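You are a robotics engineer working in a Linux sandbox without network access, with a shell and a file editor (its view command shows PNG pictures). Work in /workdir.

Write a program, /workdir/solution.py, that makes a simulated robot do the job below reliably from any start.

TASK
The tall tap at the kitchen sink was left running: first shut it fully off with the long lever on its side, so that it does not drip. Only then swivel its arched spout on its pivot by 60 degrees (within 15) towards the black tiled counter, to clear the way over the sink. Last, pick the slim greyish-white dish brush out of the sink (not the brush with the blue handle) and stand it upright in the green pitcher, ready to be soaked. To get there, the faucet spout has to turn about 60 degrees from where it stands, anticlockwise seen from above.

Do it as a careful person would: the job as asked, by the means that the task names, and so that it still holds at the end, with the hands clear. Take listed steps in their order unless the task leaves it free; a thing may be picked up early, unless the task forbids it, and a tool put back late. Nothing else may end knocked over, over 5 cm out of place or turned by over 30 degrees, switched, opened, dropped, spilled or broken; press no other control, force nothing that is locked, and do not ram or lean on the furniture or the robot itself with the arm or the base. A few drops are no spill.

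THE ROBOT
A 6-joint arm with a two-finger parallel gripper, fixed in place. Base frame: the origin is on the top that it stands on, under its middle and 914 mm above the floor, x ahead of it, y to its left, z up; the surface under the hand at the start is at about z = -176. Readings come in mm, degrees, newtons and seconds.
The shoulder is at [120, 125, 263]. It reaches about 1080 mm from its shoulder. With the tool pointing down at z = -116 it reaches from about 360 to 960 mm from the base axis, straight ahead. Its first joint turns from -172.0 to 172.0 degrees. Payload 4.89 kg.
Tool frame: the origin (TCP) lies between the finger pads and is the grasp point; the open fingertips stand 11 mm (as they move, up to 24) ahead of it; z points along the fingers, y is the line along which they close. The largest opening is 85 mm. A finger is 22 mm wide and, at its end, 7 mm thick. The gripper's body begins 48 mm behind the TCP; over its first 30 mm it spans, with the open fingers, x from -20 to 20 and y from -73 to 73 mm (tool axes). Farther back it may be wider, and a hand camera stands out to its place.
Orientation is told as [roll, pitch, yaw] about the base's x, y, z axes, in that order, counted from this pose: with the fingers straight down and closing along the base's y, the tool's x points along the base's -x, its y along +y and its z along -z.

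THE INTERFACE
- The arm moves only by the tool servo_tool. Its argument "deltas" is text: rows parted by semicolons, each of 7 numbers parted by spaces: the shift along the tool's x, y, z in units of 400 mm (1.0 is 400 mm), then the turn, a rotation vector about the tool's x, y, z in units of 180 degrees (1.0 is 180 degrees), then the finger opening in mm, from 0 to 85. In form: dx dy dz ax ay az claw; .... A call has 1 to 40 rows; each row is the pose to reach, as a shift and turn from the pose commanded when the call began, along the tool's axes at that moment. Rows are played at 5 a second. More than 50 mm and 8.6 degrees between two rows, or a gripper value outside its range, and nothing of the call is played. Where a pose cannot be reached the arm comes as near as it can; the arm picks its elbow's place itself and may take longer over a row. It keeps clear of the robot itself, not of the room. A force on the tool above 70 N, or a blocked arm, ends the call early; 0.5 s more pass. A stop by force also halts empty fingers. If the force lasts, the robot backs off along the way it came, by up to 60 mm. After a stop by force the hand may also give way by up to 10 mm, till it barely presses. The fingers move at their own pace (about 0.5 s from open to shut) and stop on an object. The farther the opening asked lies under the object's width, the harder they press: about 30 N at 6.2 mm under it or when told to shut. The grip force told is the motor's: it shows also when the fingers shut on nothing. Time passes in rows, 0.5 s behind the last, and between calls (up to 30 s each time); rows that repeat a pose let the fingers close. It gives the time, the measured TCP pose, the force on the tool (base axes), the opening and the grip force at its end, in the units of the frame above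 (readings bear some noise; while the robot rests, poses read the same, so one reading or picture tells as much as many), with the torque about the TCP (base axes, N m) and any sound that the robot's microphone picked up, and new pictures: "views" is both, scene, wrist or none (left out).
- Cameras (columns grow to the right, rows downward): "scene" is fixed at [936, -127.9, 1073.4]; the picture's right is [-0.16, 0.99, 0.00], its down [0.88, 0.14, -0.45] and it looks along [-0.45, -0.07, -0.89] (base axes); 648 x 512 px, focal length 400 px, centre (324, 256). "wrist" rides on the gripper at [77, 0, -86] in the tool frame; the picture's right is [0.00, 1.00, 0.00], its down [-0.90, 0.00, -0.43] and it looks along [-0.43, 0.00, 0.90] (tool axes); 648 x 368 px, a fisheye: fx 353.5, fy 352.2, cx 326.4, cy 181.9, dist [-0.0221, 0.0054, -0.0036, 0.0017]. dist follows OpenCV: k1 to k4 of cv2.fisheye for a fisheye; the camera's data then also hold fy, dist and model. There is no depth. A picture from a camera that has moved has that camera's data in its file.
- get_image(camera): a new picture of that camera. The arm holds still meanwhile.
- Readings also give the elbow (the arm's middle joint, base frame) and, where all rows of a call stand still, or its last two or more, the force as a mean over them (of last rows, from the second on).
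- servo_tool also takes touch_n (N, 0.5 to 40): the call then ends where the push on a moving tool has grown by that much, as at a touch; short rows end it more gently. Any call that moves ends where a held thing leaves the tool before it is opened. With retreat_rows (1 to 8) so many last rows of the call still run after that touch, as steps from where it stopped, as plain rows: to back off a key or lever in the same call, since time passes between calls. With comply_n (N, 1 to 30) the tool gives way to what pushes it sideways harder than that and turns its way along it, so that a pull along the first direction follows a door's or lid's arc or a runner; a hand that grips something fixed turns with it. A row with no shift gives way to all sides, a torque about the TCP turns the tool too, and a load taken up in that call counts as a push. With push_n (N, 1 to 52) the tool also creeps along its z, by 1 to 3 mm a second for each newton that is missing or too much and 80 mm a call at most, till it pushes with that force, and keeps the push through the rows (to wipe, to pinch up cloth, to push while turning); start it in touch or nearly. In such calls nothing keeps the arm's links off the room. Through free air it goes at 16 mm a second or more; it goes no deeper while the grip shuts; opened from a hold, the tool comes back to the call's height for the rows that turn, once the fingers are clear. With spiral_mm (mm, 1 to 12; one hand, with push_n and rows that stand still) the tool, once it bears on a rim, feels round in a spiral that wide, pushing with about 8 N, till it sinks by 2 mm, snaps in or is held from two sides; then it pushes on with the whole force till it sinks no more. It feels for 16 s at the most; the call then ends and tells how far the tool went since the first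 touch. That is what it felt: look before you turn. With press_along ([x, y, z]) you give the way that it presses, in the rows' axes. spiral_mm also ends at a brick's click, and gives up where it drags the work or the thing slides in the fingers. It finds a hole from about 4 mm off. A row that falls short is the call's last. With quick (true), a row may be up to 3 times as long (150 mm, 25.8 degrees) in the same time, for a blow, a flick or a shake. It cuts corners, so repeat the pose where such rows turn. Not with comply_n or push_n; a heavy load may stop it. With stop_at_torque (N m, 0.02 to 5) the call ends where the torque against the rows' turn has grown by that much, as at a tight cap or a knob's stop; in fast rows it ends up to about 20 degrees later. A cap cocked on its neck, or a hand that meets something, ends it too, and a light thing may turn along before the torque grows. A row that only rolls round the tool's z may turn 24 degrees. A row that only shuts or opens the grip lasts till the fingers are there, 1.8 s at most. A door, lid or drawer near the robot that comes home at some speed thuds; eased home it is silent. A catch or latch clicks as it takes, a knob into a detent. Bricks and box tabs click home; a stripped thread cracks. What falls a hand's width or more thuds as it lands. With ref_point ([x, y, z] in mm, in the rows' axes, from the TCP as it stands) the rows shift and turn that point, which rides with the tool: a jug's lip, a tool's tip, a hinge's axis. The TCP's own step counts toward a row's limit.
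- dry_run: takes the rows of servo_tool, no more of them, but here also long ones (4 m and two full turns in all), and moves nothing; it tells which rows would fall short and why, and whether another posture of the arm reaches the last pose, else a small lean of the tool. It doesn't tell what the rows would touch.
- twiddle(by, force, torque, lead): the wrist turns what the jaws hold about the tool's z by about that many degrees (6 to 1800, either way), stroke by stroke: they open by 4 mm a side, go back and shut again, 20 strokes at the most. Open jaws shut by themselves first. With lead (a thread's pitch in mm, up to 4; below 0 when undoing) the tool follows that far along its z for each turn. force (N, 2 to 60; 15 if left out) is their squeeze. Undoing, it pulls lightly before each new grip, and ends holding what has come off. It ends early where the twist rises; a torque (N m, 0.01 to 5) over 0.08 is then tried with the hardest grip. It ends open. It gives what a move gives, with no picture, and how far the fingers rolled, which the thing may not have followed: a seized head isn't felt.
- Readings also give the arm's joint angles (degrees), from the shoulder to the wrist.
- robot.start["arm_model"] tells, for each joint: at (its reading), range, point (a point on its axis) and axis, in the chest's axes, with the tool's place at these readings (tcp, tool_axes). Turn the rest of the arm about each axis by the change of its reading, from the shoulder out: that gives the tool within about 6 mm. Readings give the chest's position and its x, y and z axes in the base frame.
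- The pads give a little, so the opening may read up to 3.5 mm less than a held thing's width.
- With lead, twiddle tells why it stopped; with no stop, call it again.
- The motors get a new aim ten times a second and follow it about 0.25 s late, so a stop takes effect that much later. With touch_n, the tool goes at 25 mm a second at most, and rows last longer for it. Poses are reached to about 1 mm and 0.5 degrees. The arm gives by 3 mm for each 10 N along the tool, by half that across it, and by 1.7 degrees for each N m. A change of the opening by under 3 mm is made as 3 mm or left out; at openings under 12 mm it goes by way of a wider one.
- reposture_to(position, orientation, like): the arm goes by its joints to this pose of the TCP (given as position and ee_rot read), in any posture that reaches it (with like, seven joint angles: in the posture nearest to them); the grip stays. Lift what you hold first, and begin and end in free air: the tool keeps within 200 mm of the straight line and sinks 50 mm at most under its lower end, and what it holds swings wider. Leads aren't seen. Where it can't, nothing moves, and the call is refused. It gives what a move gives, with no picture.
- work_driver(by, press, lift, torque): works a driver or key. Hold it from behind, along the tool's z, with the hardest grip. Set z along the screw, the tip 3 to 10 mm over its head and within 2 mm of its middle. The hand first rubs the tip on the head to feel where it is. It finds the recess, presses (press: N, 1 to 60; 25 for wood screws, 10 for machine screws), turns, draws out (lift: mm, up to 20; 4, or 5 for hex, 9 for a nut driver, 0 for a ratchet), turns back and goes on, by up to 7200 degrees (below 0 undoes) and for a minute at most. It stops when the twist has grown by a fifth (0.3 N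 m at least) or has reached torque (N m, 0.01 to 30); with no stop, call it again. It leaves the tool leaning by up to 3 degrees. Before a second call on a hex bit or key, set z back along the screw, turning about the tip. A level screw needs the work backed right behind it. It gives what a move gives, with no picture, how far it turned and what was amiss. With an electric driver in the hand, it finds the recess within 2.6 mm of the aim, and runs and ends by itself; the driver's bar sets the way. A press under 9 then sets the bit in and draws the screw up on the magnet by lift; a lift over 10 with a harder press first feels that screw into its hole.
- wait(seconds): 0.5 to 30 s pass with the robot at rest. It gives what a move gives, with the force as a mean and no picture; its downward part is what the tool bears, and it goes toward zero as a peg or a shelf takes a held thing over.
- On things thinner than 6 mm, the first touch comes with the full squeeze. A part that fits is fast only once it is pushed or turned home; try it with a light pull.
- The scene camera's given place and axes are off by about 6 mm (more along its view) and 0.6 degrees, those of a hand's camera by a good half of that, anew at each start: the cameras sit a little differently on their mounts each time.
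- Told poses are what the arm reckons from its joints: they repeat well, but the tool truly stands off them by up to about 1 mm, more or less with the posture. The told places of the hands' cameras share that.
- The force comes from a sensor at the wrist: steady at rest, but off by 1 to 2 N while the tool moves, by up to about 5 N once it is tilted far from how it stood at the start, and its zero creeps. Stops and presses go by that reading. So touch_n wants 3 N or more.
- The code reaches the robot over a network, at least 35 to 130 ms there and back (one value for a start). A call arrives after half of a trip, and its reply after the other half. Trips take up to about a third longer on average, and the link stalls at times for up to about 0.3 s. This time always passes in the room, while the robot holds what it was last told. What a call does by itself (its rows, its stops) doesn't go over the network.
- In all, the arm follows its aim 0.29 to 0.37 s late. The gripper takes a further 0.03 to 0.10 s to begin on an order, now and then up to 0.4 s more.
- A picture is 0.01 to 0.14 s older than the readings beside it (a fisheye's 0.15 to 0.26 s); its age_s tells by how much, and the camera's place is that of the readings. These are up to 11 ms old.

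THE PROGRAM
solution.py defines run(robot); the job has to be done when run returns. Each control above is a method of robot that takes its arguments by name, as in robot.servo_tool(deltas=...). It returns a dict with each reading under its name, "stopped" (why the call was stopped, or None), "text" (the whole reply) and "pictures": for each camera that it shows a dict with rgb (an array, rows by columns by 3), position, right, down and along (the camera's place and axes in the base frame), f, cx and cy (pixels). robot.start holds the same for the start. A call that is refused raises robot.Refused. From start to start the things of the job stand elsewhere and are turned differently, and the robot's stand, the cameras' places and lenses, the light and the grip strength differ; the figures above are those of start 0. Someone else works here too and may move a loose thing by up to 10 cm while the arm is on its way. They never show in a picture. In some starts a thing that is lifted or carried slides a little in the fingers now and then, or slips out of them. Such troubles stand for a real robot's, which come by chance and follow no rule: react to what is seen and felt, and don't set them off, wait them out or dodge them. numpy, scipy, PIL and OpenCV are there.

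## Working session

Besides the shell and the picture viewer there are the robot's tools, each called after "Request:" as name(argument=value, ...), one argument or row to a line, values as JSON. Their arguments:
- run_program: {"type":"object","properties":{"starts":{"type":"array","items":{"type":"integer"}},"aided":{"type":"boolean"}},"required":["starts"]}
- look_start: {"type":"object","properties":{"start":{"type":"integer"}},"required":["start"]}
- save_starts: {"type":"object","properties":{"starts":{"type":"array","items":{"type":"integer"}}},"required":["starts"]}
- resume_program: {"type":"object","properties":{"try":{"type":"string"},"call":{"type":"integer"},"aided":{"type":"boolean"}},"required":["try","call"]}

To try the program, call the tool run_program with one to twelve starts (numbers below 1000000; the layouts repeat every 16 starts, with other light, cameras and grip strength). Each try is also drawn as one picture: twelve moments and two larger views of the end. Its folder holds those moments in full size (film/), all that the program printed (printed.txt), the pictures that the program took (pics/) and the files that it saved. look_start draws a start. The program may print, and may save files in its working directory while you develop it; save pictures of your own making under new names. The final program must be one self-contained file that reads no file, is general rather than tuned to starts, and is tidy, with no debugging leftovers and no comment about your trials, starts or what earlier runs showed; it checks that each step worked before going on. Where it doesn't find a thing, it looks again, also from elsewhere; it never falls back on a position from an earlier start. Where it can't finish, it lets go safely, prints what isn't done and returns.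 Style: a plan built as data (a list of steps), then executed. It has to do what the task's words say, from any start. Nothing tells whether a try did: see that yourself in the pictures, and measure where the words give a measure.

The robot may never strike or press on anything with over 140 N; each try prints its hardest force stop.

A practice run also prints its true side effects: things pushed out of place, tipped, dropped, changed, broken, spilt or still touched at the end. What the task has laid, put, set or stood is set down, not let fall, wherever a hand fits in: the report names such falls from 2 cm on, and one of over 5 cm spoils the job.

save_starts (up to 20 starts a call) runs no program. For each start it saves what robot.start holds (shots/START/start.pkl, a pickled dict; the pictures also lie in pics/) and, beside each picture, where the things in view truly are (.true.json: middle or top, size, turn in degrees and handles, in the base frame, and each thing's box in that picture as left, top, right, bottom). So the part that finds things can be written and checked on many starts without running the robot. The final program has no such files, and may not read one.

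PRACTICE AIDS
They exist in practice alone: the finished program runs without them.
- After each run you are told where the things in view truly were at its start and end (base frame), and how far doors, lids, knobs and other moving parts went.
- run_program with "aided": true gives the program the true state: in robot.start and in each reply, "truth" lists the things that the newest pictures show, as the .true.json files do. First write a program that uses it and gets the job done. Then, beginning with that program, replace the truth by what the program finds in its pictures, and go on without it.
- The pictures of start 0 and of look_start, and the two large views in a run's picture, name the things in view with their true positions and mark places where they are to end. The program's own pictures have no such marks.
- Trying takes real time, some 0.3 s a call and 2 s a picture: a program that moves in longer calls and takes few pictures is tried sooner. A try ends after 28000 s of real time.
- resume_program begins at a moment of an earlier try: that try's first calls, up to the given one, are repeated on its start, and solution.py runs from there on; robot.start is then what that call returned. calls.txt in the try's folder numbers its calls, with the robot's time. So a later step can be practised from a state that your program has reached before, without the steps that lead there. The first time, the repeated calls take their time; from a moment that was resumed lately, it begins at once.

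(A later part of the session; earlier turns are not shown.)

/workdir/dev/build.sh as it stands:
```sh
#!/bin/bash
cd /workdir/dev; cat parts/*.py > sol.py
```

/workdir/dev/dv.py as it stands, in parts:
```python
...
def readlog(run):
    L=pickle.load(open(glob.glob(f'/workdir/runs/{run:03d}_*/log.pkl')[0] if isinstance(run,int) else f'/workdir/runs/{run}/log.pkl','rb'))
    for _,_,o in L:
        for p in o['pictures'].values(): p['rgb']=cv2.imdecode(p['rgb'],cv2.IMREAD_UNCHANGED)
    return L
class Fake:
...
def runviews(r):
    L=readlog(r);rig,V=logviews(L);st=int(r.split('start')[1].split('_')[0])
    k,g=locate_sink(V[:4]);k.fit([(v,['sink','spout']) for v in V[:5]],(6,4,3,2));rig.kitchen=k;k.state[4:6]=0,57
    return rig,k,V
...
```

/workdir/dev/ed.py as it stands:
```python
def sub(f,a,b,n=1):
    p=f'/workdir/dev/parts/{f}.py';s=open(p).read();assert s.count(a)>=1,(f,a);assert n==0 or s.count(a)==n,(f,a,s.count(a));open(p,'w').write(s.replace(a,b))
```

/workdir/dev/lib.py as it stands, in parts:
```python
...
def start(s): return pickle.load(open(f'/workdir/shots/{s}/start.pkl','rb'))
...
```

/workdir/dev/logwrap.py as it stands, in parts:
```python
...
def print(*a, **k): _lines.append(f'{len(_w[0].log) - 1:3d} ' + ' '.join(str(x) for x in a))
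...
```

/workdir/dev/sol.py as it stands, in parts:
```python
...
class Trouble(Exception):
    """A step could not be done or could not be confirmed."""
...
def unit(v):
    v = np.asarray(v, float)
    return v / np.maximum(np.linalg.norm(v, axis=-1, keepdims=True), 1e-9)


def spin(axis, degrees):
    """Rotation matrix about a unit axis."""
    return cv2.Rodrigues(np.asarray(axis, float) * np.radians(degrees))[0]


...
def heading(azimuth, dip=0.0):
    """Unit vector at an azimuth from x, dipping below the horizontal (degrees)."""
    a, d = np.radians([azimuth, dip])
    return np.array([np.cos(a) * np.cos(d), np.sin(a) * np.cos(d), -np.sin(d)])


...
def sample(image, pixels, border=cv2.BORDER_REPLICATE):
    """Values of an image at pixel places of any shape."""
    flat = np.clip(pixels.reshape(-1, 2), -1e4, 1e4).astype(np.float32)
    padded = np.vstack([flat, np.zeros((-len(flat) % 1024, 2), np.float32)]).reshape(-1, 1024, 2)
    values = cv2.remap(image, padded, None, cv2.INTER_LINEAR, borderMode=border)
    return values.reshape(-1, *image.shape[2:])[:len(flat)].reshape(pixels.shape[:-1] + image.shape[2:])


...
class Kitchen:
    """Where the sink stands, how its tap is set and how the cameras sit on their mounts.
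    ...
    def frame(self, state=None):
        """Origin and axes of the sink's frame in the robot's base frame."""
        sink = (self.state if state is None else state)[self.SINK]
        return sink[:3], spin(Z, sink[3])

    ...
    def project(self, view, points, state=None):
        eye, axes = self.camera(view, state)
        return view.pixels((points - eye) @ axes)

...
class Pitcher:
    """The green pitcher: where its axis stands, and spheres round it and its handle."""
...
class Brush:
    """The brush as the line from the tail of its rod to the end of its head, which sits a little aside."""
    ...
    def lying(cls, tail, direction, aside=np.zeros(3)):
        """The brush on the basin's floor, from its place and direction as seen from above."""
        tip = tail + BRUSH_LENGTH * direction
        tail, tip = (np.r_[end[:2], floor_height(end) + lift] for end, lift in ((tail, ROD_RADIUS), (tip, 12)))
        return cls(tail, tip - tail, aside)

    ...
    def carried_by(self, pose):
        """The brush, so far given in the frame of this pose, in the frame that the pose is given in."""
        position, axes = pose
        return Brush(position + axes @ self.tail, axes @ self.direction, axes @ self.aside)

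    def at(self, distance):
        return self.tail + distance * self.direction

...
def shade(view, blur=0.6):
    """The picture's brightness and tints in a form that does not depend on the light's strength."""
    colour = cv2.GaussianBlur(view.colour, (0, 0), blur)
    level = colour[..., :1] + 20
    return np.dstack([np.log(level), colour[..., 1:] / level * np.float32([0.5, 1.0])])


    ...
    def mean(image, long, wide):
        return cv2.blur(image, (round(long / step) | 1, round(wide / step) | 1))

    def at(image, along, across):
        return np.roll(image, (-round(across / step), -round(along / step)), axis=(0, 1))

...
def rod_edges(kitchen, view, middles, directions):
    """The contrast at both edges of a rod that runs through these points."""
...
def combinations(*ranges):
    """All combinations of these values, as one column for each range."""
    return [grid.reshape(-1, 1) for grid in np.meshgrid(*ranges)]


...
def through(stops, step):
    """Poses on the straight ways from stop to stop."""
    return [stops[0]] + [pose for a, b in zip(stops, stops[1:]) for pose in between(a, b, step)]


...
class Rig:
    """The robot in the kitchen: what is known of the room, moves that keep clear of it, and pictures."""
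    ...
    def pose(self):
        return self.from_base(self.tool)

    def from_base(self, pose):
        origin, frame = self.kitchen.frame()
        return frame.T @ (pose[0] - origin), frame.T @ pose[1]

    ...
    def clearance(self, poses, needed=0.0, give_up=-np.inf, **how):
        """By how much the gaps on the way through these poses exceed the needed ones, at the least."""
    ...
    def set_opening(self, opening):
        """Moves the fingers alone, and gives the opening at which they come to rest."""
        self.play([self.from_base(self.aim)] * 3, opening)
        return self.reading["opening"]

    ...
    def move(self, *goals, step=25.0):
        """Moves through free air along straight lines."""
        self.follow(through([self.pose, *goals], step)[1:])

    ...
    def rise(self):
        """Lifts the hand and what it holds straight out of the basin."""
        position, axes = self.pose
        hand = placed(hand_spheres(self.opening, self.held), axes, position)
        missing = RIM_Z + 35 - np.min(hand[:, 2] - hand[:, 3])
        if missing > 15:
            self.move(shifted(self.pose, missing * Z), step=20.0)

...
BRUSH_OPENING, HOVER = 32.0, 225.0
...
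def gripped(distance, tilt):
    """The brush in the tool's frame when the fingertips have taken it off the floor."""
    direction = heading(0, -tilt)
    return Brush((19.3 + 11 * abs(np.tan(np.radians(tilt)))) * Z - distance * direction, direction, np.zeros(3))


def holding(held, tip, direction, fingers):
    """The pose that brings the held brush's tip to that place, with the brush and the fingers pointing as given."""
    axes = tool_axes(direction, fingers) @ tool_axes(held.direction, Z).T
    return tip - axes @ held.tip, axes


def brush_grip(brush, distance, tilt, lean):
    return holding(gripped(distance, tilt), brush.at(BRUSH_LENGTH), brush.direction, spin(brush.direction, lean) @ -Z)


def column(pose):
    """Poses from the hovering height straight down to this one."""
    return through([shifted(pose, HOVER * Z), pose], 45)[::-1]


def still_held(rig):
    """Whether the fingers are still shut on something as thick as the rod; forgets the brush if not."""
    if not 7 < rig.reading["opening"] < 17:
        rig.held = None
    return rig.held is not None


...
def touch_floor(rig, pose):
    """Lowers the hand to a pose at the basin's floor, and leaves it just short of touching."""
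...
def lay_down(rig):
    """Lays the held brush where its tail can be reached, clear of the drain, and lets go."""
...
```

```bash
cd /workdir/dev; cat > t18.py <<'E'
from dv import *
import os
from multiprocessing import Pool
cv2.setNumThreads(1)
def one(r):
    notes=open(f'../runs/{r}/notes.txt').read().split('\n')
    calls=[int(l.split()[0]) for l in notes if l.split()[1:2]==['held']]
    if not calls: return []
    sol.note=lambda *a:None
    rig,k,V=runviews(r);o=[]
    for v in V:
        if v.call in calls:
            position,axes=rig.from_base(v.tool);held=gripped(45,15);length=45
            offsets, swings, skews = combinations(np.arange(-1.5, 1.6, 0.25), np.radians(np.arange(-15, 60, 1.0)),np.arange(-0.03, 0.031, 0.005))
            points, directions = held.at(length) * Z + offsets * Y, unit(np.cos(swings) * X + np.sin(swings) * Z + skews * Y)
            points,directions=position + points @ axes.T, directions @ axes.T;st=np.arange(24, 86, 3)
            M=points[:, None] + st[:, None] * directions[:, None];e=rod_edges(k,v,M,directions[:,None]);c=sample(shade(v),k.project(v,M))
            patchy=np.tanh(np.linalg.norm(c[:, 3:] - c[:, :-3], axis=2) / 0.1).mean(axis=1);base=np.mean(e/(e.max(axis=0)+.05),axis=(1,2));sw=np.degrees(swings[:,0]);row=[]
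            for s in (base,base-.8*patchy):
                row.append(sw[np.argmax(s)])
                for T in (.02,.05):
                    w=np.exp((s-s.max())/T);row.append(w@sw/w.sum())
            o.append(row)
    return o
runs=[os.path.basename(p) for p in sorted(glob.glob('../runs/021_*')+glob.glob('../runs/018_start1[01]*')+glob.glob('../runs/018_start2[45]*'))]
with Pool(2) as p: R=np.array(sum(p.map(one,runs),[]))
for c in R.T: print(np.median(c).round(1),np.mean(np.abs(c-np.median(c))).round(2),c.round().astype(int))
E
python t18.py; grep -h "roomiest.*(" ../runs/021_start{103,119,247}/notes.txt | grep -v "(45, 15, 0)" | tr '\n' '|'
```

```text
17.0 2.14 [18 15 15 24 17 17 16 15 19 15 16 18 19 15 17 21 16 14 17 16 20 19 17  7 10 17 17 18 15 20 22 14 15 17 14]
16.6 1.89 [19 16 16 23 17 17 16 15 19 15 17 19 18 16 18 19 17 14 17 16 20 18 17  7  9 18 16 17 15 21 21 16 15 16 14]
19.1 1.98 [21 17 19 23 19 18 18 16 20 16 20 20 21 17 20 20 19 15 20 17 21 20 18 15 11 20 17 19 16 23 22 20 16 18 15]
17.0 2.37 [21 19 15 24 17 17 16 15 19 15 16 21 19 15 18 17 16 14 16 16 20 16 21  7 10 17 17 17 15 22 22 15 14 18 15]
17.1 2.04 [20 18 16 23 17 17 17 15 19 16 21 21 19 16 18 18 17 14 18 16 21 17 18 10  9 18 17 17 15 21 22 16 15 17 14]
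21.6 2.79 [24 19 21 24 22 18 20 17 23 17 27 22 23 17 22 20 22 15 25 19 23 19 18 24 11 22 18 23 16 24 22 24 17 22 15]
 24 roomiest 44 (30, 0)| 46 roomiest 13 (180, 15, 0)|106 roomiest 31 (-15, 8)|110 roomiest 36 (-15, 8)| 26 roomiest 43 (30, 0)| 48 roomiest 14 (115, 0, 0)|168 roomiest 38 (-15, 12)|172 roomiest 37 (-15, 12)| 26 roomiest 46 (30, 0)| 48 roomiest 27 (150, 15, 0)|113 roomiest 30 (-15, 12)|117 roomiest 36 (-15, 16)|
```

```bash
cd /workdir/dev; cat > t17.py <<'E'
from dv import *
sol.note=lambda *a:None
for s,pc in ((0,(197,315)),):
    fr=lib.frame(s);rig=Rig(Fake(lib.start(s)));rig.kitchen=Kitchen(fr[0],fr[1],np.degrees(fr[2]));rig.kitchen.state[4:6]=0,58;rig.pitcher=Pitcher(pc,[0,10]);rig.opening=12
    for az,y in ((-90,335),(-105,335),(-120,335),(-135,335),(-150,335),(-165,335),(180,330),(180,300),(165,290),(150,200),(180,200),(180,150)):
        row=[]
        for x in (60,30,0,-30,-60):
            b=Brush.lying(np.array([x,y,0.]),heading(az));c=[rig.clearance(column(brush_grip(b,45,15,0)),opening=32,loaded=False)]
            for g in ((180,15),(115,0),(150,15)):
                rig.held=gripped(*g);c.append(rig.clearance(column(holding(rig.held,b.tip,b.direction,-Z))))
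            rig.held=None;row.append('/'.join('%.0f'%max(v,-9) for v in c))
        print(az,y,row)
E
python t17.py
```

```text
-90 335 ['11/-2/-4/9', '14/-9/-9/1', '14/-9/-9/-9', '14/-9/-9/-9', '14/-9/-9/-9']
-105 335 ['16/-9/-9/8', '16/-9/-9/-8', '16/-9/-9/-9', '16/-9/-9/-9', '16/-9/-9/-9']
-120 335 ['20/-9/-9/2', '20/-9/-9/-9', '20/-9/-9/-9', '20/-9/-9/-9', '20/-9/-9/-9']
-135 335 ['23/-9/-9/0', '22/-9/-9/-9', '22/-9/-9/-9', '22/-9/-9/0', '21/-9/-9/-1']
-150 335 ['15/-9/-9/6', '15/-9/-9/-3', '15/2/-1/1', '15/1/-1/11', '15/1/-1/11']
-165 335 ['6/3/3/16', '6/8/10/9', '6/17/16/13', '6/17/15/22', '6/16/15/16']
180 330 ['6/8/8/8', '6/8/8/8', '6/8/8/8', '6/8/8/8', '6/7/7/7']
180 300 ['30/-3/-2/5', '36/3/7/-3', '28/10/11/2', '13/11/10/10', '1/7/7/7']
165 290 ['34/9/10/14', '30/9/15/3', '15/9/19/6', '0/9/20/16', '-9/9/16/16']
150 200 ['-9/-9/-9/-9', '-9/-9/-9/-9', '-9/-9/-9/-9', '-9/-9/-9/-9', '-9/-9/-9/-9']
180 200 ['-6/-9/-9/-9', '-9/-9/-9/-9', '-9/-9/-9/-9', '-9/-9/-9/-9', '-9/-9/-9/-9']
180 150 ['-9/-9/-9/-9', '-9/-9/-9/-9', '-9/-9/-9/-9', '-9/-9/-9/-9', '-9/-9/-9/-9']
```

```bash
cd /workdir/dev; python - <<'E'
from dv import *
L=readlog('021_start22')
for i,(n,kw,o) in enumerate(L[:21]):
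    if n=='dry_run' or n=='servo_tool':
        rows=np.array([[float(x) for x in r.split()] for r in kw['deltas'].split(';')])
        print(i,n,len(rows),rows[min(2,len(rows)-1),:3]*400,rows[-1,:3]*400,rows[-1,3:6]*180,np.array(o.get('position',[])),np.array(o.get('joint angles',[])),'X' if o.get('would fall short') else '')
E
grep -E "first|roomiest" ../runs/021_start22/notes.txt | head -8 | cut -c1-60
```

```text
1 dry_run 6 [  0.    0.  -42.5] [  0.    0.  -84.9] [0. 0. 0.] [] [] X
2 dry_run 7 [-11.5  -5.8 -36.4] [-26.8 -13.4 -84.9] [0. 0. 0.] [] [] X
3 dry_run 7 [-23.  -11.5 -36.4] [-53.6 -26.9 -84.9] [0. 0. 0.] [] [] X
4 dry_run 9 [-26.8 -13.4 -28.3] [-80.5 -40.3 -84.9] [0. 0. 0.] [] [] 
5 servo_tool 10 [-26.8 -13.4 -28.3] [-80.5 -40.3 -84.9] [0. 0. 0.] [  53.5 -514.2  724.7] [-105.8   21.1    0.    17.3   38.4   90.1 -105.8] 
6 dry_run 11 [-89.2  20.4  42.8] [-237.3  172.   202.3] [ 8.8 17.4 46.3] [] [] 
7 dry_run 19 [-91.6  16.3  28.9] [-237.3  172.   202.3] [ 8.8 17.4 46.3] [] [] 
8 dry_run 14 [-86.8  31.2  17.1] [-237.3  172.   202.3] [ 8.8 17.4 46.3] [] [] 
9 dry_run 21 [-96.   26.3   9.3] [-237.3  172.   202.3] [ 8.8 17.4 46.3] [] [] 
10 dry_run 13 [-66.2  60.9  -2.6] [-237.3  172.   202.3] [ 8.8 17.4 46.3] [] [] X
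11 dry_run 19 [-66.2  60.9  -2.6] [-237.3  172.   202.3] [ 8.8 17.4 46.3] [] [] X
12 dry_run 16 [-66.2  60.9  -2.6] [-237.3  172.   202.3] [ 8.8 17.4 46.3] [] [] X
13 dry_run 19 [-66.2  60.9  -2.6] [-237.3  172.   202.3] [ 8.8 17.4 46.3] [] [] X
14 dry_run 21 [-66.2  60.9  -2.6] [-237.3  172.   202.3] [ 8.8 17.4 46.3] [] [] X
15 dry_run 19 [-66.2  60.9  -2.6] [-237.3  172.   202.3] [ 8.8 17.4 46.3] [] [] X
16 servo_tool 22 [-96.   26.3   9.3] [-237.3  172.   202.3] [ 8.8 17.4 46.3] [ 290.4 -341.2  522.6] [-64.6  -6.4   0.   84.7  71.2 107.4 -16.7] 
  0 first 0.68 [ 154.1 -636.9    0.1  -45.2   45.     0.    
 15 roomiest -2 
 22 roomiest 0 
 25 roomiest 21 
 27 roomiest 6 
 36 roomiest 0 
 39 roomiest 45 (30, 25)
 41 roomiest 12 
```

```bash
cd /workdir/dev; cat > e4.py <<'E'
from ed import sub
sub('70_brush','''    """Lays the held brush where its tail can be reached, clear of the drain, and lets go."""''','''    """Lays the held brush where its tail can be reached, clear of the drain, lets go and tells where it lies."""''')
sub('70_brush','''    touch_floor(rig, pose)
    rig.held = None
    rig.set_opening(BRUSH_OPENING)
    rig.rise()
''','''    touch_floor(rig, pose)
    laid, rig.held = rig.held.carried_by(rig.pose), None
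    rig.set_opening(BRUSH_OPENING)
    rig.rise()
    return Brush.lying(laid.tail, laid.direction, laid.aside)
''')
sub('70_brush','''    if still_held(rig):
        lay_down(rig)
    rig.pitcher, views, sightings = None, [], []
''','''    sightings = [[(0.6, lay_down(rig))]] if still_held(rig) else []     # having laid it counts like one view
    rig.pitcher, views = None, []
''')
sub('35_things','''    views, scores, brushes = (np''','''    if not seen:
        return None, 0.0
    views, scores, brushes = (np''')
sub('35_things','support[apart[best] > 60].max()','support[apart[best] > 60].max(initial=0.0)')
E
python e4.py; sh build.sh; cat > probe3.py <<'E'

_take, _drops = take, []
def take(rig, *grip):
    rng = np.random.default_rng(int(abs(rig.reading['t']) * 1000))
    _take(rig, *grip)
    if len(_drops) < 3:
        _drops.append(1)
        p, a = rig.pose
        for _ in range(50):
            b = spin(Z, rng.normal() * 18) @ spin(a[:, 1], rng.normal() * 8) @ a
            goal = (p + [rng.normal() * 25, rng.normal() * 15, -rng.uniform(0, 120)], b)
            if rig.clearance(through([rig.pose, goal], 30)) > 5:
                rig.move(goal); break
        print('DROP', rig.pose[0]); rig.set_opening(30); rig.held = None; rig.set_opening(0)
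        raise Trouble('dropped')
E
cat sol.py probe3.py logwrap.py > ../solution.py
```

```text
(no output)
```

Request:
run_program(
  starts=[120,121,122,123,124,125,126,135],
)

```text
start 120: the program ran to its end; ended at 279 s after 172 calls; force stops 0; side effects: none; picture: runs/022_start120/film.png
truly, at the start (base frame, mm): faucet lever middle [517.0, -396.0, 82.0], turned to 45.0 degrees (shut 0.0, open 45.0); faucet spout middle [610.0, -276.0, 315.0], turned to 0.0 degrees (shut 0.0, open 60.0); dish brush middle [692.0, -190.0, -166.0], turned -90.0 degrees; stoneware pitcher middle [845.0, -152.0, -85.0], turned 40.0 degrees; jade plant middle [301.0, -495.0, 492.0], turned -90.0 degrees; sink window right sash middle [292.0, -618.0, 718.0], turned to 0.0 degrees (shut 0.0, open 40.0)
truly, at the end (base frame, mm): faucet lever middle [517.0, -390.0, 84.0], turned to 0.0 degrees (shut 0.0, open 45.0); faucet spout middle [513.0, -329.0, 315.0], turned to 57.8 degrees (shut 0.0, open 60.0); dish brush middle [851.0, -179.0, -39.0], turned 151.0 degrees; stoneware pitcher middle [845.0, -152.0, -85.0], turned 40.0 degrees; soap dispenser pump middle [885.0, -400.0, 168.0], slid to -0.0 (shut 0.0, open 13.0); soap dispenser middle [875.0, -400.0, 78.0], turned 180.0 degrees; soap tray middle [830.0, -400.0, 14.0], turned -90.0 degrees; mint plant middle [681.0, -500.0, 412.0], turned -90.0 degrees; pothos cutting middle [941.0, -476.0, 426.0], turned -90.0 degrees
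truly, parts that move: faucet lever turns from 0 (shut) to 45 (open) degrees: 45 at the start, -0 to 45 on the way, 0 at the end; faucet spout turns from 0 (shut) to 60 (open) degrees: 0 at the start, 0 to 57.8 on the way, 57.8 at the end; sink window right sash turns from 0 (shut) to 40 (open) degrees: 0 at the start, 0 to 0 on the way, 0 at the end; drinking water lever turns from 0 (shut) to 60 (open) degrees: 0 at the start, 0 to 0 on the way, 0 at the end; soap dispenser pump slides from 0 (shut) to 13 (open) mm: -0 at the start, -0 to -0 on the way, -0 at the end; left tip-out tray turns from 0 (shut) to 40 (open) degrees: -0 at the start, -0 to -0 on the way, -0 at the end; sink window left crank turns from 0 (shut) to 720 (open) degrees: 0 at the start, 0 to 0 on the way, 0 at the end

start 121: the program ran to its end; ended at 262 s after 172 calls; force stops 0; side effects: none; picture: runs/022_start121/film.png
truly, at the start (base frame, mm): faucet lever middle [517.0, -396.0, 82.0], turned to 45.0 degrees (shut 0.0, open 45.0); faucet spout middle [610.0, -276.0, 315.0], turned to 0.0 degrees (shut 0.0, open 60.0); dish brush middle [692.0, -190.0, -166.0], turned -90.0 degrees; stoneware pitcher middle [824.0, -138.0, -85.0], turned 180.0 degrees; jade plant middle [301.0, -495.0, 492.0], turned -90.0 degrees; sink window right sash middle [292.0, -618.0, 718.0], turned to 0.0 degrees (shut 0.0, open 40.0); mint plant middle [681.0, -500.0, 412.0], turned -90.0 degrees
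truly, at the end (base frame, mm): faucet lever middle [517.0, -390.0, 84.0], turned to 0.0 degrees (shut 0.0, open 45.0); faucet spout middle [513.0, -330.0, 315.0], turned to 58.0 degrees (shut 0.0, open 60.0); dish brush middle [516.0, -9.0, -162.0], turned 93.0 degrees; stoneware pitcher middle [824.0, -138.0, -85.0], turned 180.0 degrees
truly, parts that move: faucet lever turns from 0 (shut) to 45 (open) degrees: 45 at the start, -0 to 45 on the way, 0 at the end; faucet spout turns from 0 (shut) to 60 (open) degrees: 0 at the start, -0.3 to 58 on the way, 58 at the end; sink window right sash turns from 0 (shut) to 40 (open) degrees: 0 at the start, 0 to 0 on the way, 0 at the end; drinking water lever turns from 0 (shut) to 60 (open) degrees: 0 at the start, 0 to 0 on the way, 0 at the end; soap dispenser pump slides from 0 (shut) to 13 (open) mm: -0 at the start, -0 to -0 on the way, -0 at the end

start 122: the program ran to its end; ended at 510 s after 286 calls; force stops 0; side effects: none; picture: runs/022_start122/film.png
truly, at the start (base frame, mm): faucet lever middle [517.0, -396.0, 82.0], turned to 45.0 degrees (shut 0.0, open 45.0); faucet spout middle [610.0, -276.0, 315.0], turned to 0.0 degrees (shut 0.0, open 60.0); dish brush middle [692.0, -190.0, -166.0], turned -90.0 degrees; stoneware pitcher middle [836.0, -216.0, -85.0], turned 75.0 degrees; jade plant middle [301.0, -495.0, 492.0], turned -90.0 degrees; sink window right sash middle [292.0, -618.0, 718.0], turned to 0.0 degrees (shut 0.0, open 40.0); mint plant middle [681.0, -500.0, 412.0], turned -90.0 degrees
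truly, at the end (base frame, mm): faucet lever middle [517.0, -390.0, 84.0], turned to 0.0 degrees (shut 0.0, open 45.0); faucet spout middle [513.0, -330.0, 315.0], turned to 58.3 degrees (shut 0.0, open 60.0); dish brush middle [828.0, -235.0, -35.0], turned 45.0 degrees; stoneware pitcher middle [836.0, -216.0, -85.0], turned 75.0 degrees; soap dispenser pump middle [885.0, -400.0, 168.0], slid to -0.0 (shut 0.0, open 13.0); soap dispenser middle [875.0, -400.0, 78.0], turned 180.0 degrees; mint plant middle [681.0, -500.0, 412.0], turned -90.0 degrees; soap tray middle [830.0, -400.0, 14.0], turned -90.0 degrees; pothos cutting middle [941.0, -476.0, 426.0], turned -90.0 degrees; sink stopper middle [1005.0, -400.0, 19.0], turned -90.0 degrees
truly, parts that move: faucet lever turns from 0 (shut) to 45 (open) degrees: 45 at the start, -0 to 45 on the way, 0 at the end; faucet spout turns from 0 (shut) to 60 (open) degrees: 0 at the start, 0 to 58.3 on the way, 58.3 at the end; sink window right sash turns from 0 (shut) to 40 (open) degrees: 0 at the start, 0 to 0 on the way, 0 at the end; drinking water lever turns from 0 (shut) to 60 (open) degrees: 0 at the start, 0 to 0 on the way, 0 at the end; soap dispenser pump slides from 0 (shut) to 13 (open) mm: -0 at the start, -0 to -0 on the way, -0 at the end; sink window left crank turns from 0 (shut) to 720 (open) degrees: 0 at the start, 0 to 0 on the way, 0 at the end

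start 123: the program ran to its end; ended at 345 s after 193 calls; force stops 0; side effects: none; picture: runs/022_start123/film.png
truly, at the start (base frame, mm): faucet lever middle [517.0, -396.0, 82.0], turned to 45.0 degrees (shut 0.0, open 45.0); faucet spout middle [610.0, -276.0, 315.0], turned to 0.0 degrees (shut 0.0, open 60.0); dish brush middle [692.0, -190.0, -166.0], turned -90.0 degrees; stoneware pitcher middle [930.0, -73.0, -85.0], turned 95.0 degrees
truly, at the end (base frame, mm): faucet lever middle [517.0, -390.0, 84.0], turned to 0.0 degrees (shut 0.0, open 45.0); faucet spout middle [513.0, -330.0, 315.0], turned to 57.9 degrees (shut 0.0, open 60.0); dish brush middle [960.0, -97.0, -38.0], turned -179.0 degrees; stoneware pitcher middle [930.0, -73.0, -85.0], turned 95.0 degrees; soap dispenser pump middle [885.0, -400.0, 168.0], slid to -0.0 (shut 0.0, open 13.0); soap dispenser middle [875.0, -400.0, 78.0], turned 180.0 degrees; soap tray middle [830.0, -400.0, 14.0], turned -90.0 degrees
truly, parts that move: faucet lever turns from 0 (shut) to 45 (open) degrees: 45 at the start, -0 to 45 on the way, 0 at the end; faucet spout turns from 0 (shut) to 60 (open) degrees: 0 at the start, -0.3 to 57.9 on the way, 57.9 at the end; drinking water lever turns from 0 (shut) to 60 (open) degrees: 0 at the start, 0 to 0 on the way, 0 at the end; soap dispenser pump slides from 0 (shut) to 13 (open) mm: -0 at the start, -0 to -0 on the way, -0 at the end; sink window right sash turns from 0 (shut) to 40 (open) degrees: 0 at the start, 0 to 0 on the way, 0 at the end

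start 124: the program ran to its end; ended at 348 s after 198 calls; force stops 0; side effects: none; picture: runs/022_start124/film.png
truly, at the start (base frame, mm): faucet lever middle [517.0, -396.0, 82.0], turned to 45.0 degrees (shut 0.0, open 45.0); faucet spout middle [610.0, -276.0, 315.0], turned to 0.0 degrees (shut 0.0, open 60.0); dish brush middle [692.0, -190.0, -166.0], turned -90.0 degrees; stoneware pitcher middle [884.0, -69.0, -85.0], turned 152.0 degrees
truly, at the end (base frame, mm): faucet lever middle [517.0, -390.0, 84.0], turned to 0.0 degrees (shut 0.0, open 45.0); faucet spout middle [513.0, -330.0, 315.0], turned to 58.0 degrees (shut 0.0, open 60.0); dish brush middle [916.0, -80.0, -35.0], turned -90.0 degrees; stoneware pitcher middle [884.0, -69.0, -85.0], turned 152.0 degrees; soap dispenser pump middle [885.0, -400.0, 168.0], slid to -0.0 (shut 0.0, open 13.0); soap dispenser middle [875.0, -400.0, 78.0], turned 180.0 degrees; soap tray middle [830.0, -400.0, 14.0], turned -90.0 degrees
truly, parts that move: faucet lever turns from 0 (shut) to 45 (open) degrees: 45 at the start, -0 to 45 on the way, 0 at the end; faucet spout turns from 0 (shut) to 60 (open) degrees: 0 at the start, 0 to 58 on the way, 58 at the end; drinking water lever turns from 0 (shut) to 60 (open) degrees: 0 at the start, 0 to 0 on the way, 0 at the end; soap dispenser pump slides from 0 (shut) to 13 (open) mm: -0 at the start, -0 to -0 on the way, -0 at the end; sink window right sash turns from 0 (shut) to 40 (open) degrees: 0 at the start, 0 to 0 on the way, 0 at the end

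start 125: the program ran to its end; ended at 351 s after 200 calls; force stops 0; side effects: none; picture: runs/022_start125/film.png
truly, at the start (base frame, mm): faucet lever middle [517.0, -396.0, 82.0], turned to 45.0 degrees (shut 0.0, open 45.0); faucet spout middle [610.0, -276.0, 315.0], turned to 0.0 degrees (shut 0.0, open 60.0); dish brush middle [692.0, -190.0, -166.0], turned -90.0 degrees; stoneware pitcher middle [888.0, -177.0, -85.0], turned -126.0 degrees
truly, at the end (base frame, mm): faucet lever middle [517.0, -390.0, 84.0], turned to 0.0 degrees (shut 0.0, open 45.0); faucet spout middle [513.0, -330.0, 315.0], turned to 58.0 degrees (shut 0.0, open 60.0); dish brush middle [929.0, -168.0, -37.0], turned -14.0 degrees; stoneware pitcher middle [888.0, -177.0, -85.0], turned -126.0 degrees; soap dispenser pump middle [885.0, -400.0, 168.0], slid to -0.0 (shut 0.0, open 13.0); soap dispenser middle [875.0, -400.0, 78.0], turned 180.0 degrees; soap tray middle [830.0, -400.0, 14.0], turned -90.0 degrees; mint plant middle [681.0, -500.0, 412.0], turned -90.0 degrees; pothos cutting middle [941.0, -475.0, 426.0], turned -90.0 degrees; sink stopper middle [1005.0, -400.0, 19.0], turned -90.0 degrees
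truly, parts that move: faucet lever turns from 0 (shut) to 45 (open) degrees: 45 at the start, -0 to 45 on the way, 0 at the end; faucet spout turns from 0 (shut) to 60 (open) degrees: 0 at the start, 0 to 58 on the way, 58 at the end; drinking water lever turns from 0 (shut) to 60 (open) degrees: 0 at the start, 0 to 0 on the way, 0 at the end; soap dispenser pump slides from 0 (shut) to 13 (open) mm: -0 at the start, -0 to -0 on the way, -0 at the end; sink window right crank turns from 0 (shut) to 720 (open) degrees: 0 at the start, 0 to 0 on the way, 0 at the end; sink window right sash turns from 0 (shut) to 40 (open) degrees: 0 at the start, 0 to 0 on the way, 0 at the end; sink window left crank turns from 0 (shut) to 720 (open) degrees: 0 at the start, 0 to 0 on the way, 0 at the end

start 126: the program ran to its end; ended at 365 s after 211 calls; force stops 0; side effects: none; picture: runs/022_start126/film.png
truly, at the start (base frame, mm): faucet lever middle [517.0, -396.0, 82.0], turned to 45.0 degrees (shut 0.0, open 45.0); faucet spout middle [610.0, -276.0, 315.0], turned to 0.0 degrees (shut 0.0, open 60.0); dish brush middle [692.0, -190.0, -166.0], turned -90.0 degrees; stoneware pitcher middle [861.0, -163.0, -85.0], turned 90.0 degrees; jade plant middle [301.0, -495.0, 492.0], turned -90.0 degrees; sink window right crank middle [110.0, -555.0, 355.0], turned to 0.0 degrees (shut 0.0, open 720.0); sink window right sash middle [292.0, -618.0, 718.0], turned to 0.0 degrees (shut 0.0, open 40.0)
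truly, at the end (base frame, mm): faucet lever middle [517.0, -390.0, 84.0], turned to 0.0 degrees (shut 0.0, open 45.0); faucet spout middle [514.0, -329.0, 315.0], turned to 57.8 degrees (shut 0.0, open 60.0); dish brush middle [723.0, -139.0, -166.0], turned 122.0 degrees; stoneware pitcher middle [861.0, -163.0, -85.0], turned 90.0 degrees
truly, parts that move: faucet lever turns from 0 (shut) to 45 (open) degrees: 45 at the start, -0 to 45 on the way, 0 at the end; faucet spout turns from 0 (shut) to 60 (open) degrees: 0 at the start, 0 to 57.8 on the way, 57.8 at the end; sink window right crank turns from 0 (shut) to 720 (open) degrees: 0 at the start, 0 to 0 on the way, 0 at the end; sink window right sash turns from 0 (shut) to 40 (open) degrees: 0 at the start, 0 to 0 on the way, 0 at the end; drinking water lever turns from 0 (shut) to 60 (open) degrees: 0 at the start, 0 to 0 on the way, 0 at the end; soap dispenser pump slides from 0 (shut) to 13 (open) mm: -0 at the start, -0 to -0 on the way, -0 at the end; right tip-out tray turns from 0 (shut) to 40 (open) degrees: -0 at the start, -0 to -0 on the way, -0 at the end

start 135: the program ran to its end; ended at 457 s after 264 calls; force stops 0; side effects: none; picture: runs/022_start135/film.png
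truly, at the start (base frame, mm): faucet lever middle [517.0, -396.0, 82.0], turned to 45.0 degrees (shut 0.0, open 45.0); faucet spout middle [610.0, -276.0, 315.0], turned to 0.0 degrees (shut 0.0, open 60.0); dish brush middle [692.0, -190.0, -166.0], turned -90.0 degrees; stoneware pitcher middle [828.0, -71.0, -85.0], turned 5.0 degrees
truly, at the end (base frame, mm): faucet lever middle [517.0, -390.0, 84.0], turned to 0.0 degrees (shut 0.0, open 45.0); faucet spout middle [513.0, -329.0, 315.0], turned to 57.9 degrees (shut 0.0, open 60.0); dish brush middle [799.0, -81.0, -35.0], turned 75.0 degrees; stoneware pitcher middle [828.0, -71.0, -85.0], turned 5.0 degrees; soap dispenser pump middle [885.0, -400.0, 168.0], slid to -0.0 (shut 0.0, open 13.0); soap dispenser middle [875.0, -400.0, 78.0], turned 180.0 degrees
truly, parts that move: faucet lever turns from 0 (shut) to 45 (open) degrees: 45 at the start, -0 to 45 on the way, 0 at the end; faucet spout turns from 0 (shut) to 60 (open) degrees: 0 at the start, -0.3 to 57.9 on the way, 57.9 at the end; drinking water lever turns from 0 (shut) to 60 (open) degrees: 0 at the start, 0 to 0 on the way, 0 at the end; soap dispenser pump slides from 0 (shut) to 13 (open) mm: -0 at the start, -0 to -0 on the way, -0 at the end; sink window right crank turns from 0 (shut) to 720 (open) degrees: 0 at the start, 0 to 0 on the way, 0 at the end; sink window right sash turns from 0 (shut) to 40 (open) degrees: 0 at the start, 0 to 0 on the way, 0 at the end; left tip-out tray turns from 0 (shut) to 40 (open) degrees: -0 at the start, -0 to -0 on the way, -0 at the end; right tip-out tray turns from 0 (shut) to 40 (open) degrees: -0 at the start, -0 to -0 on the way, -0 at the end
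```

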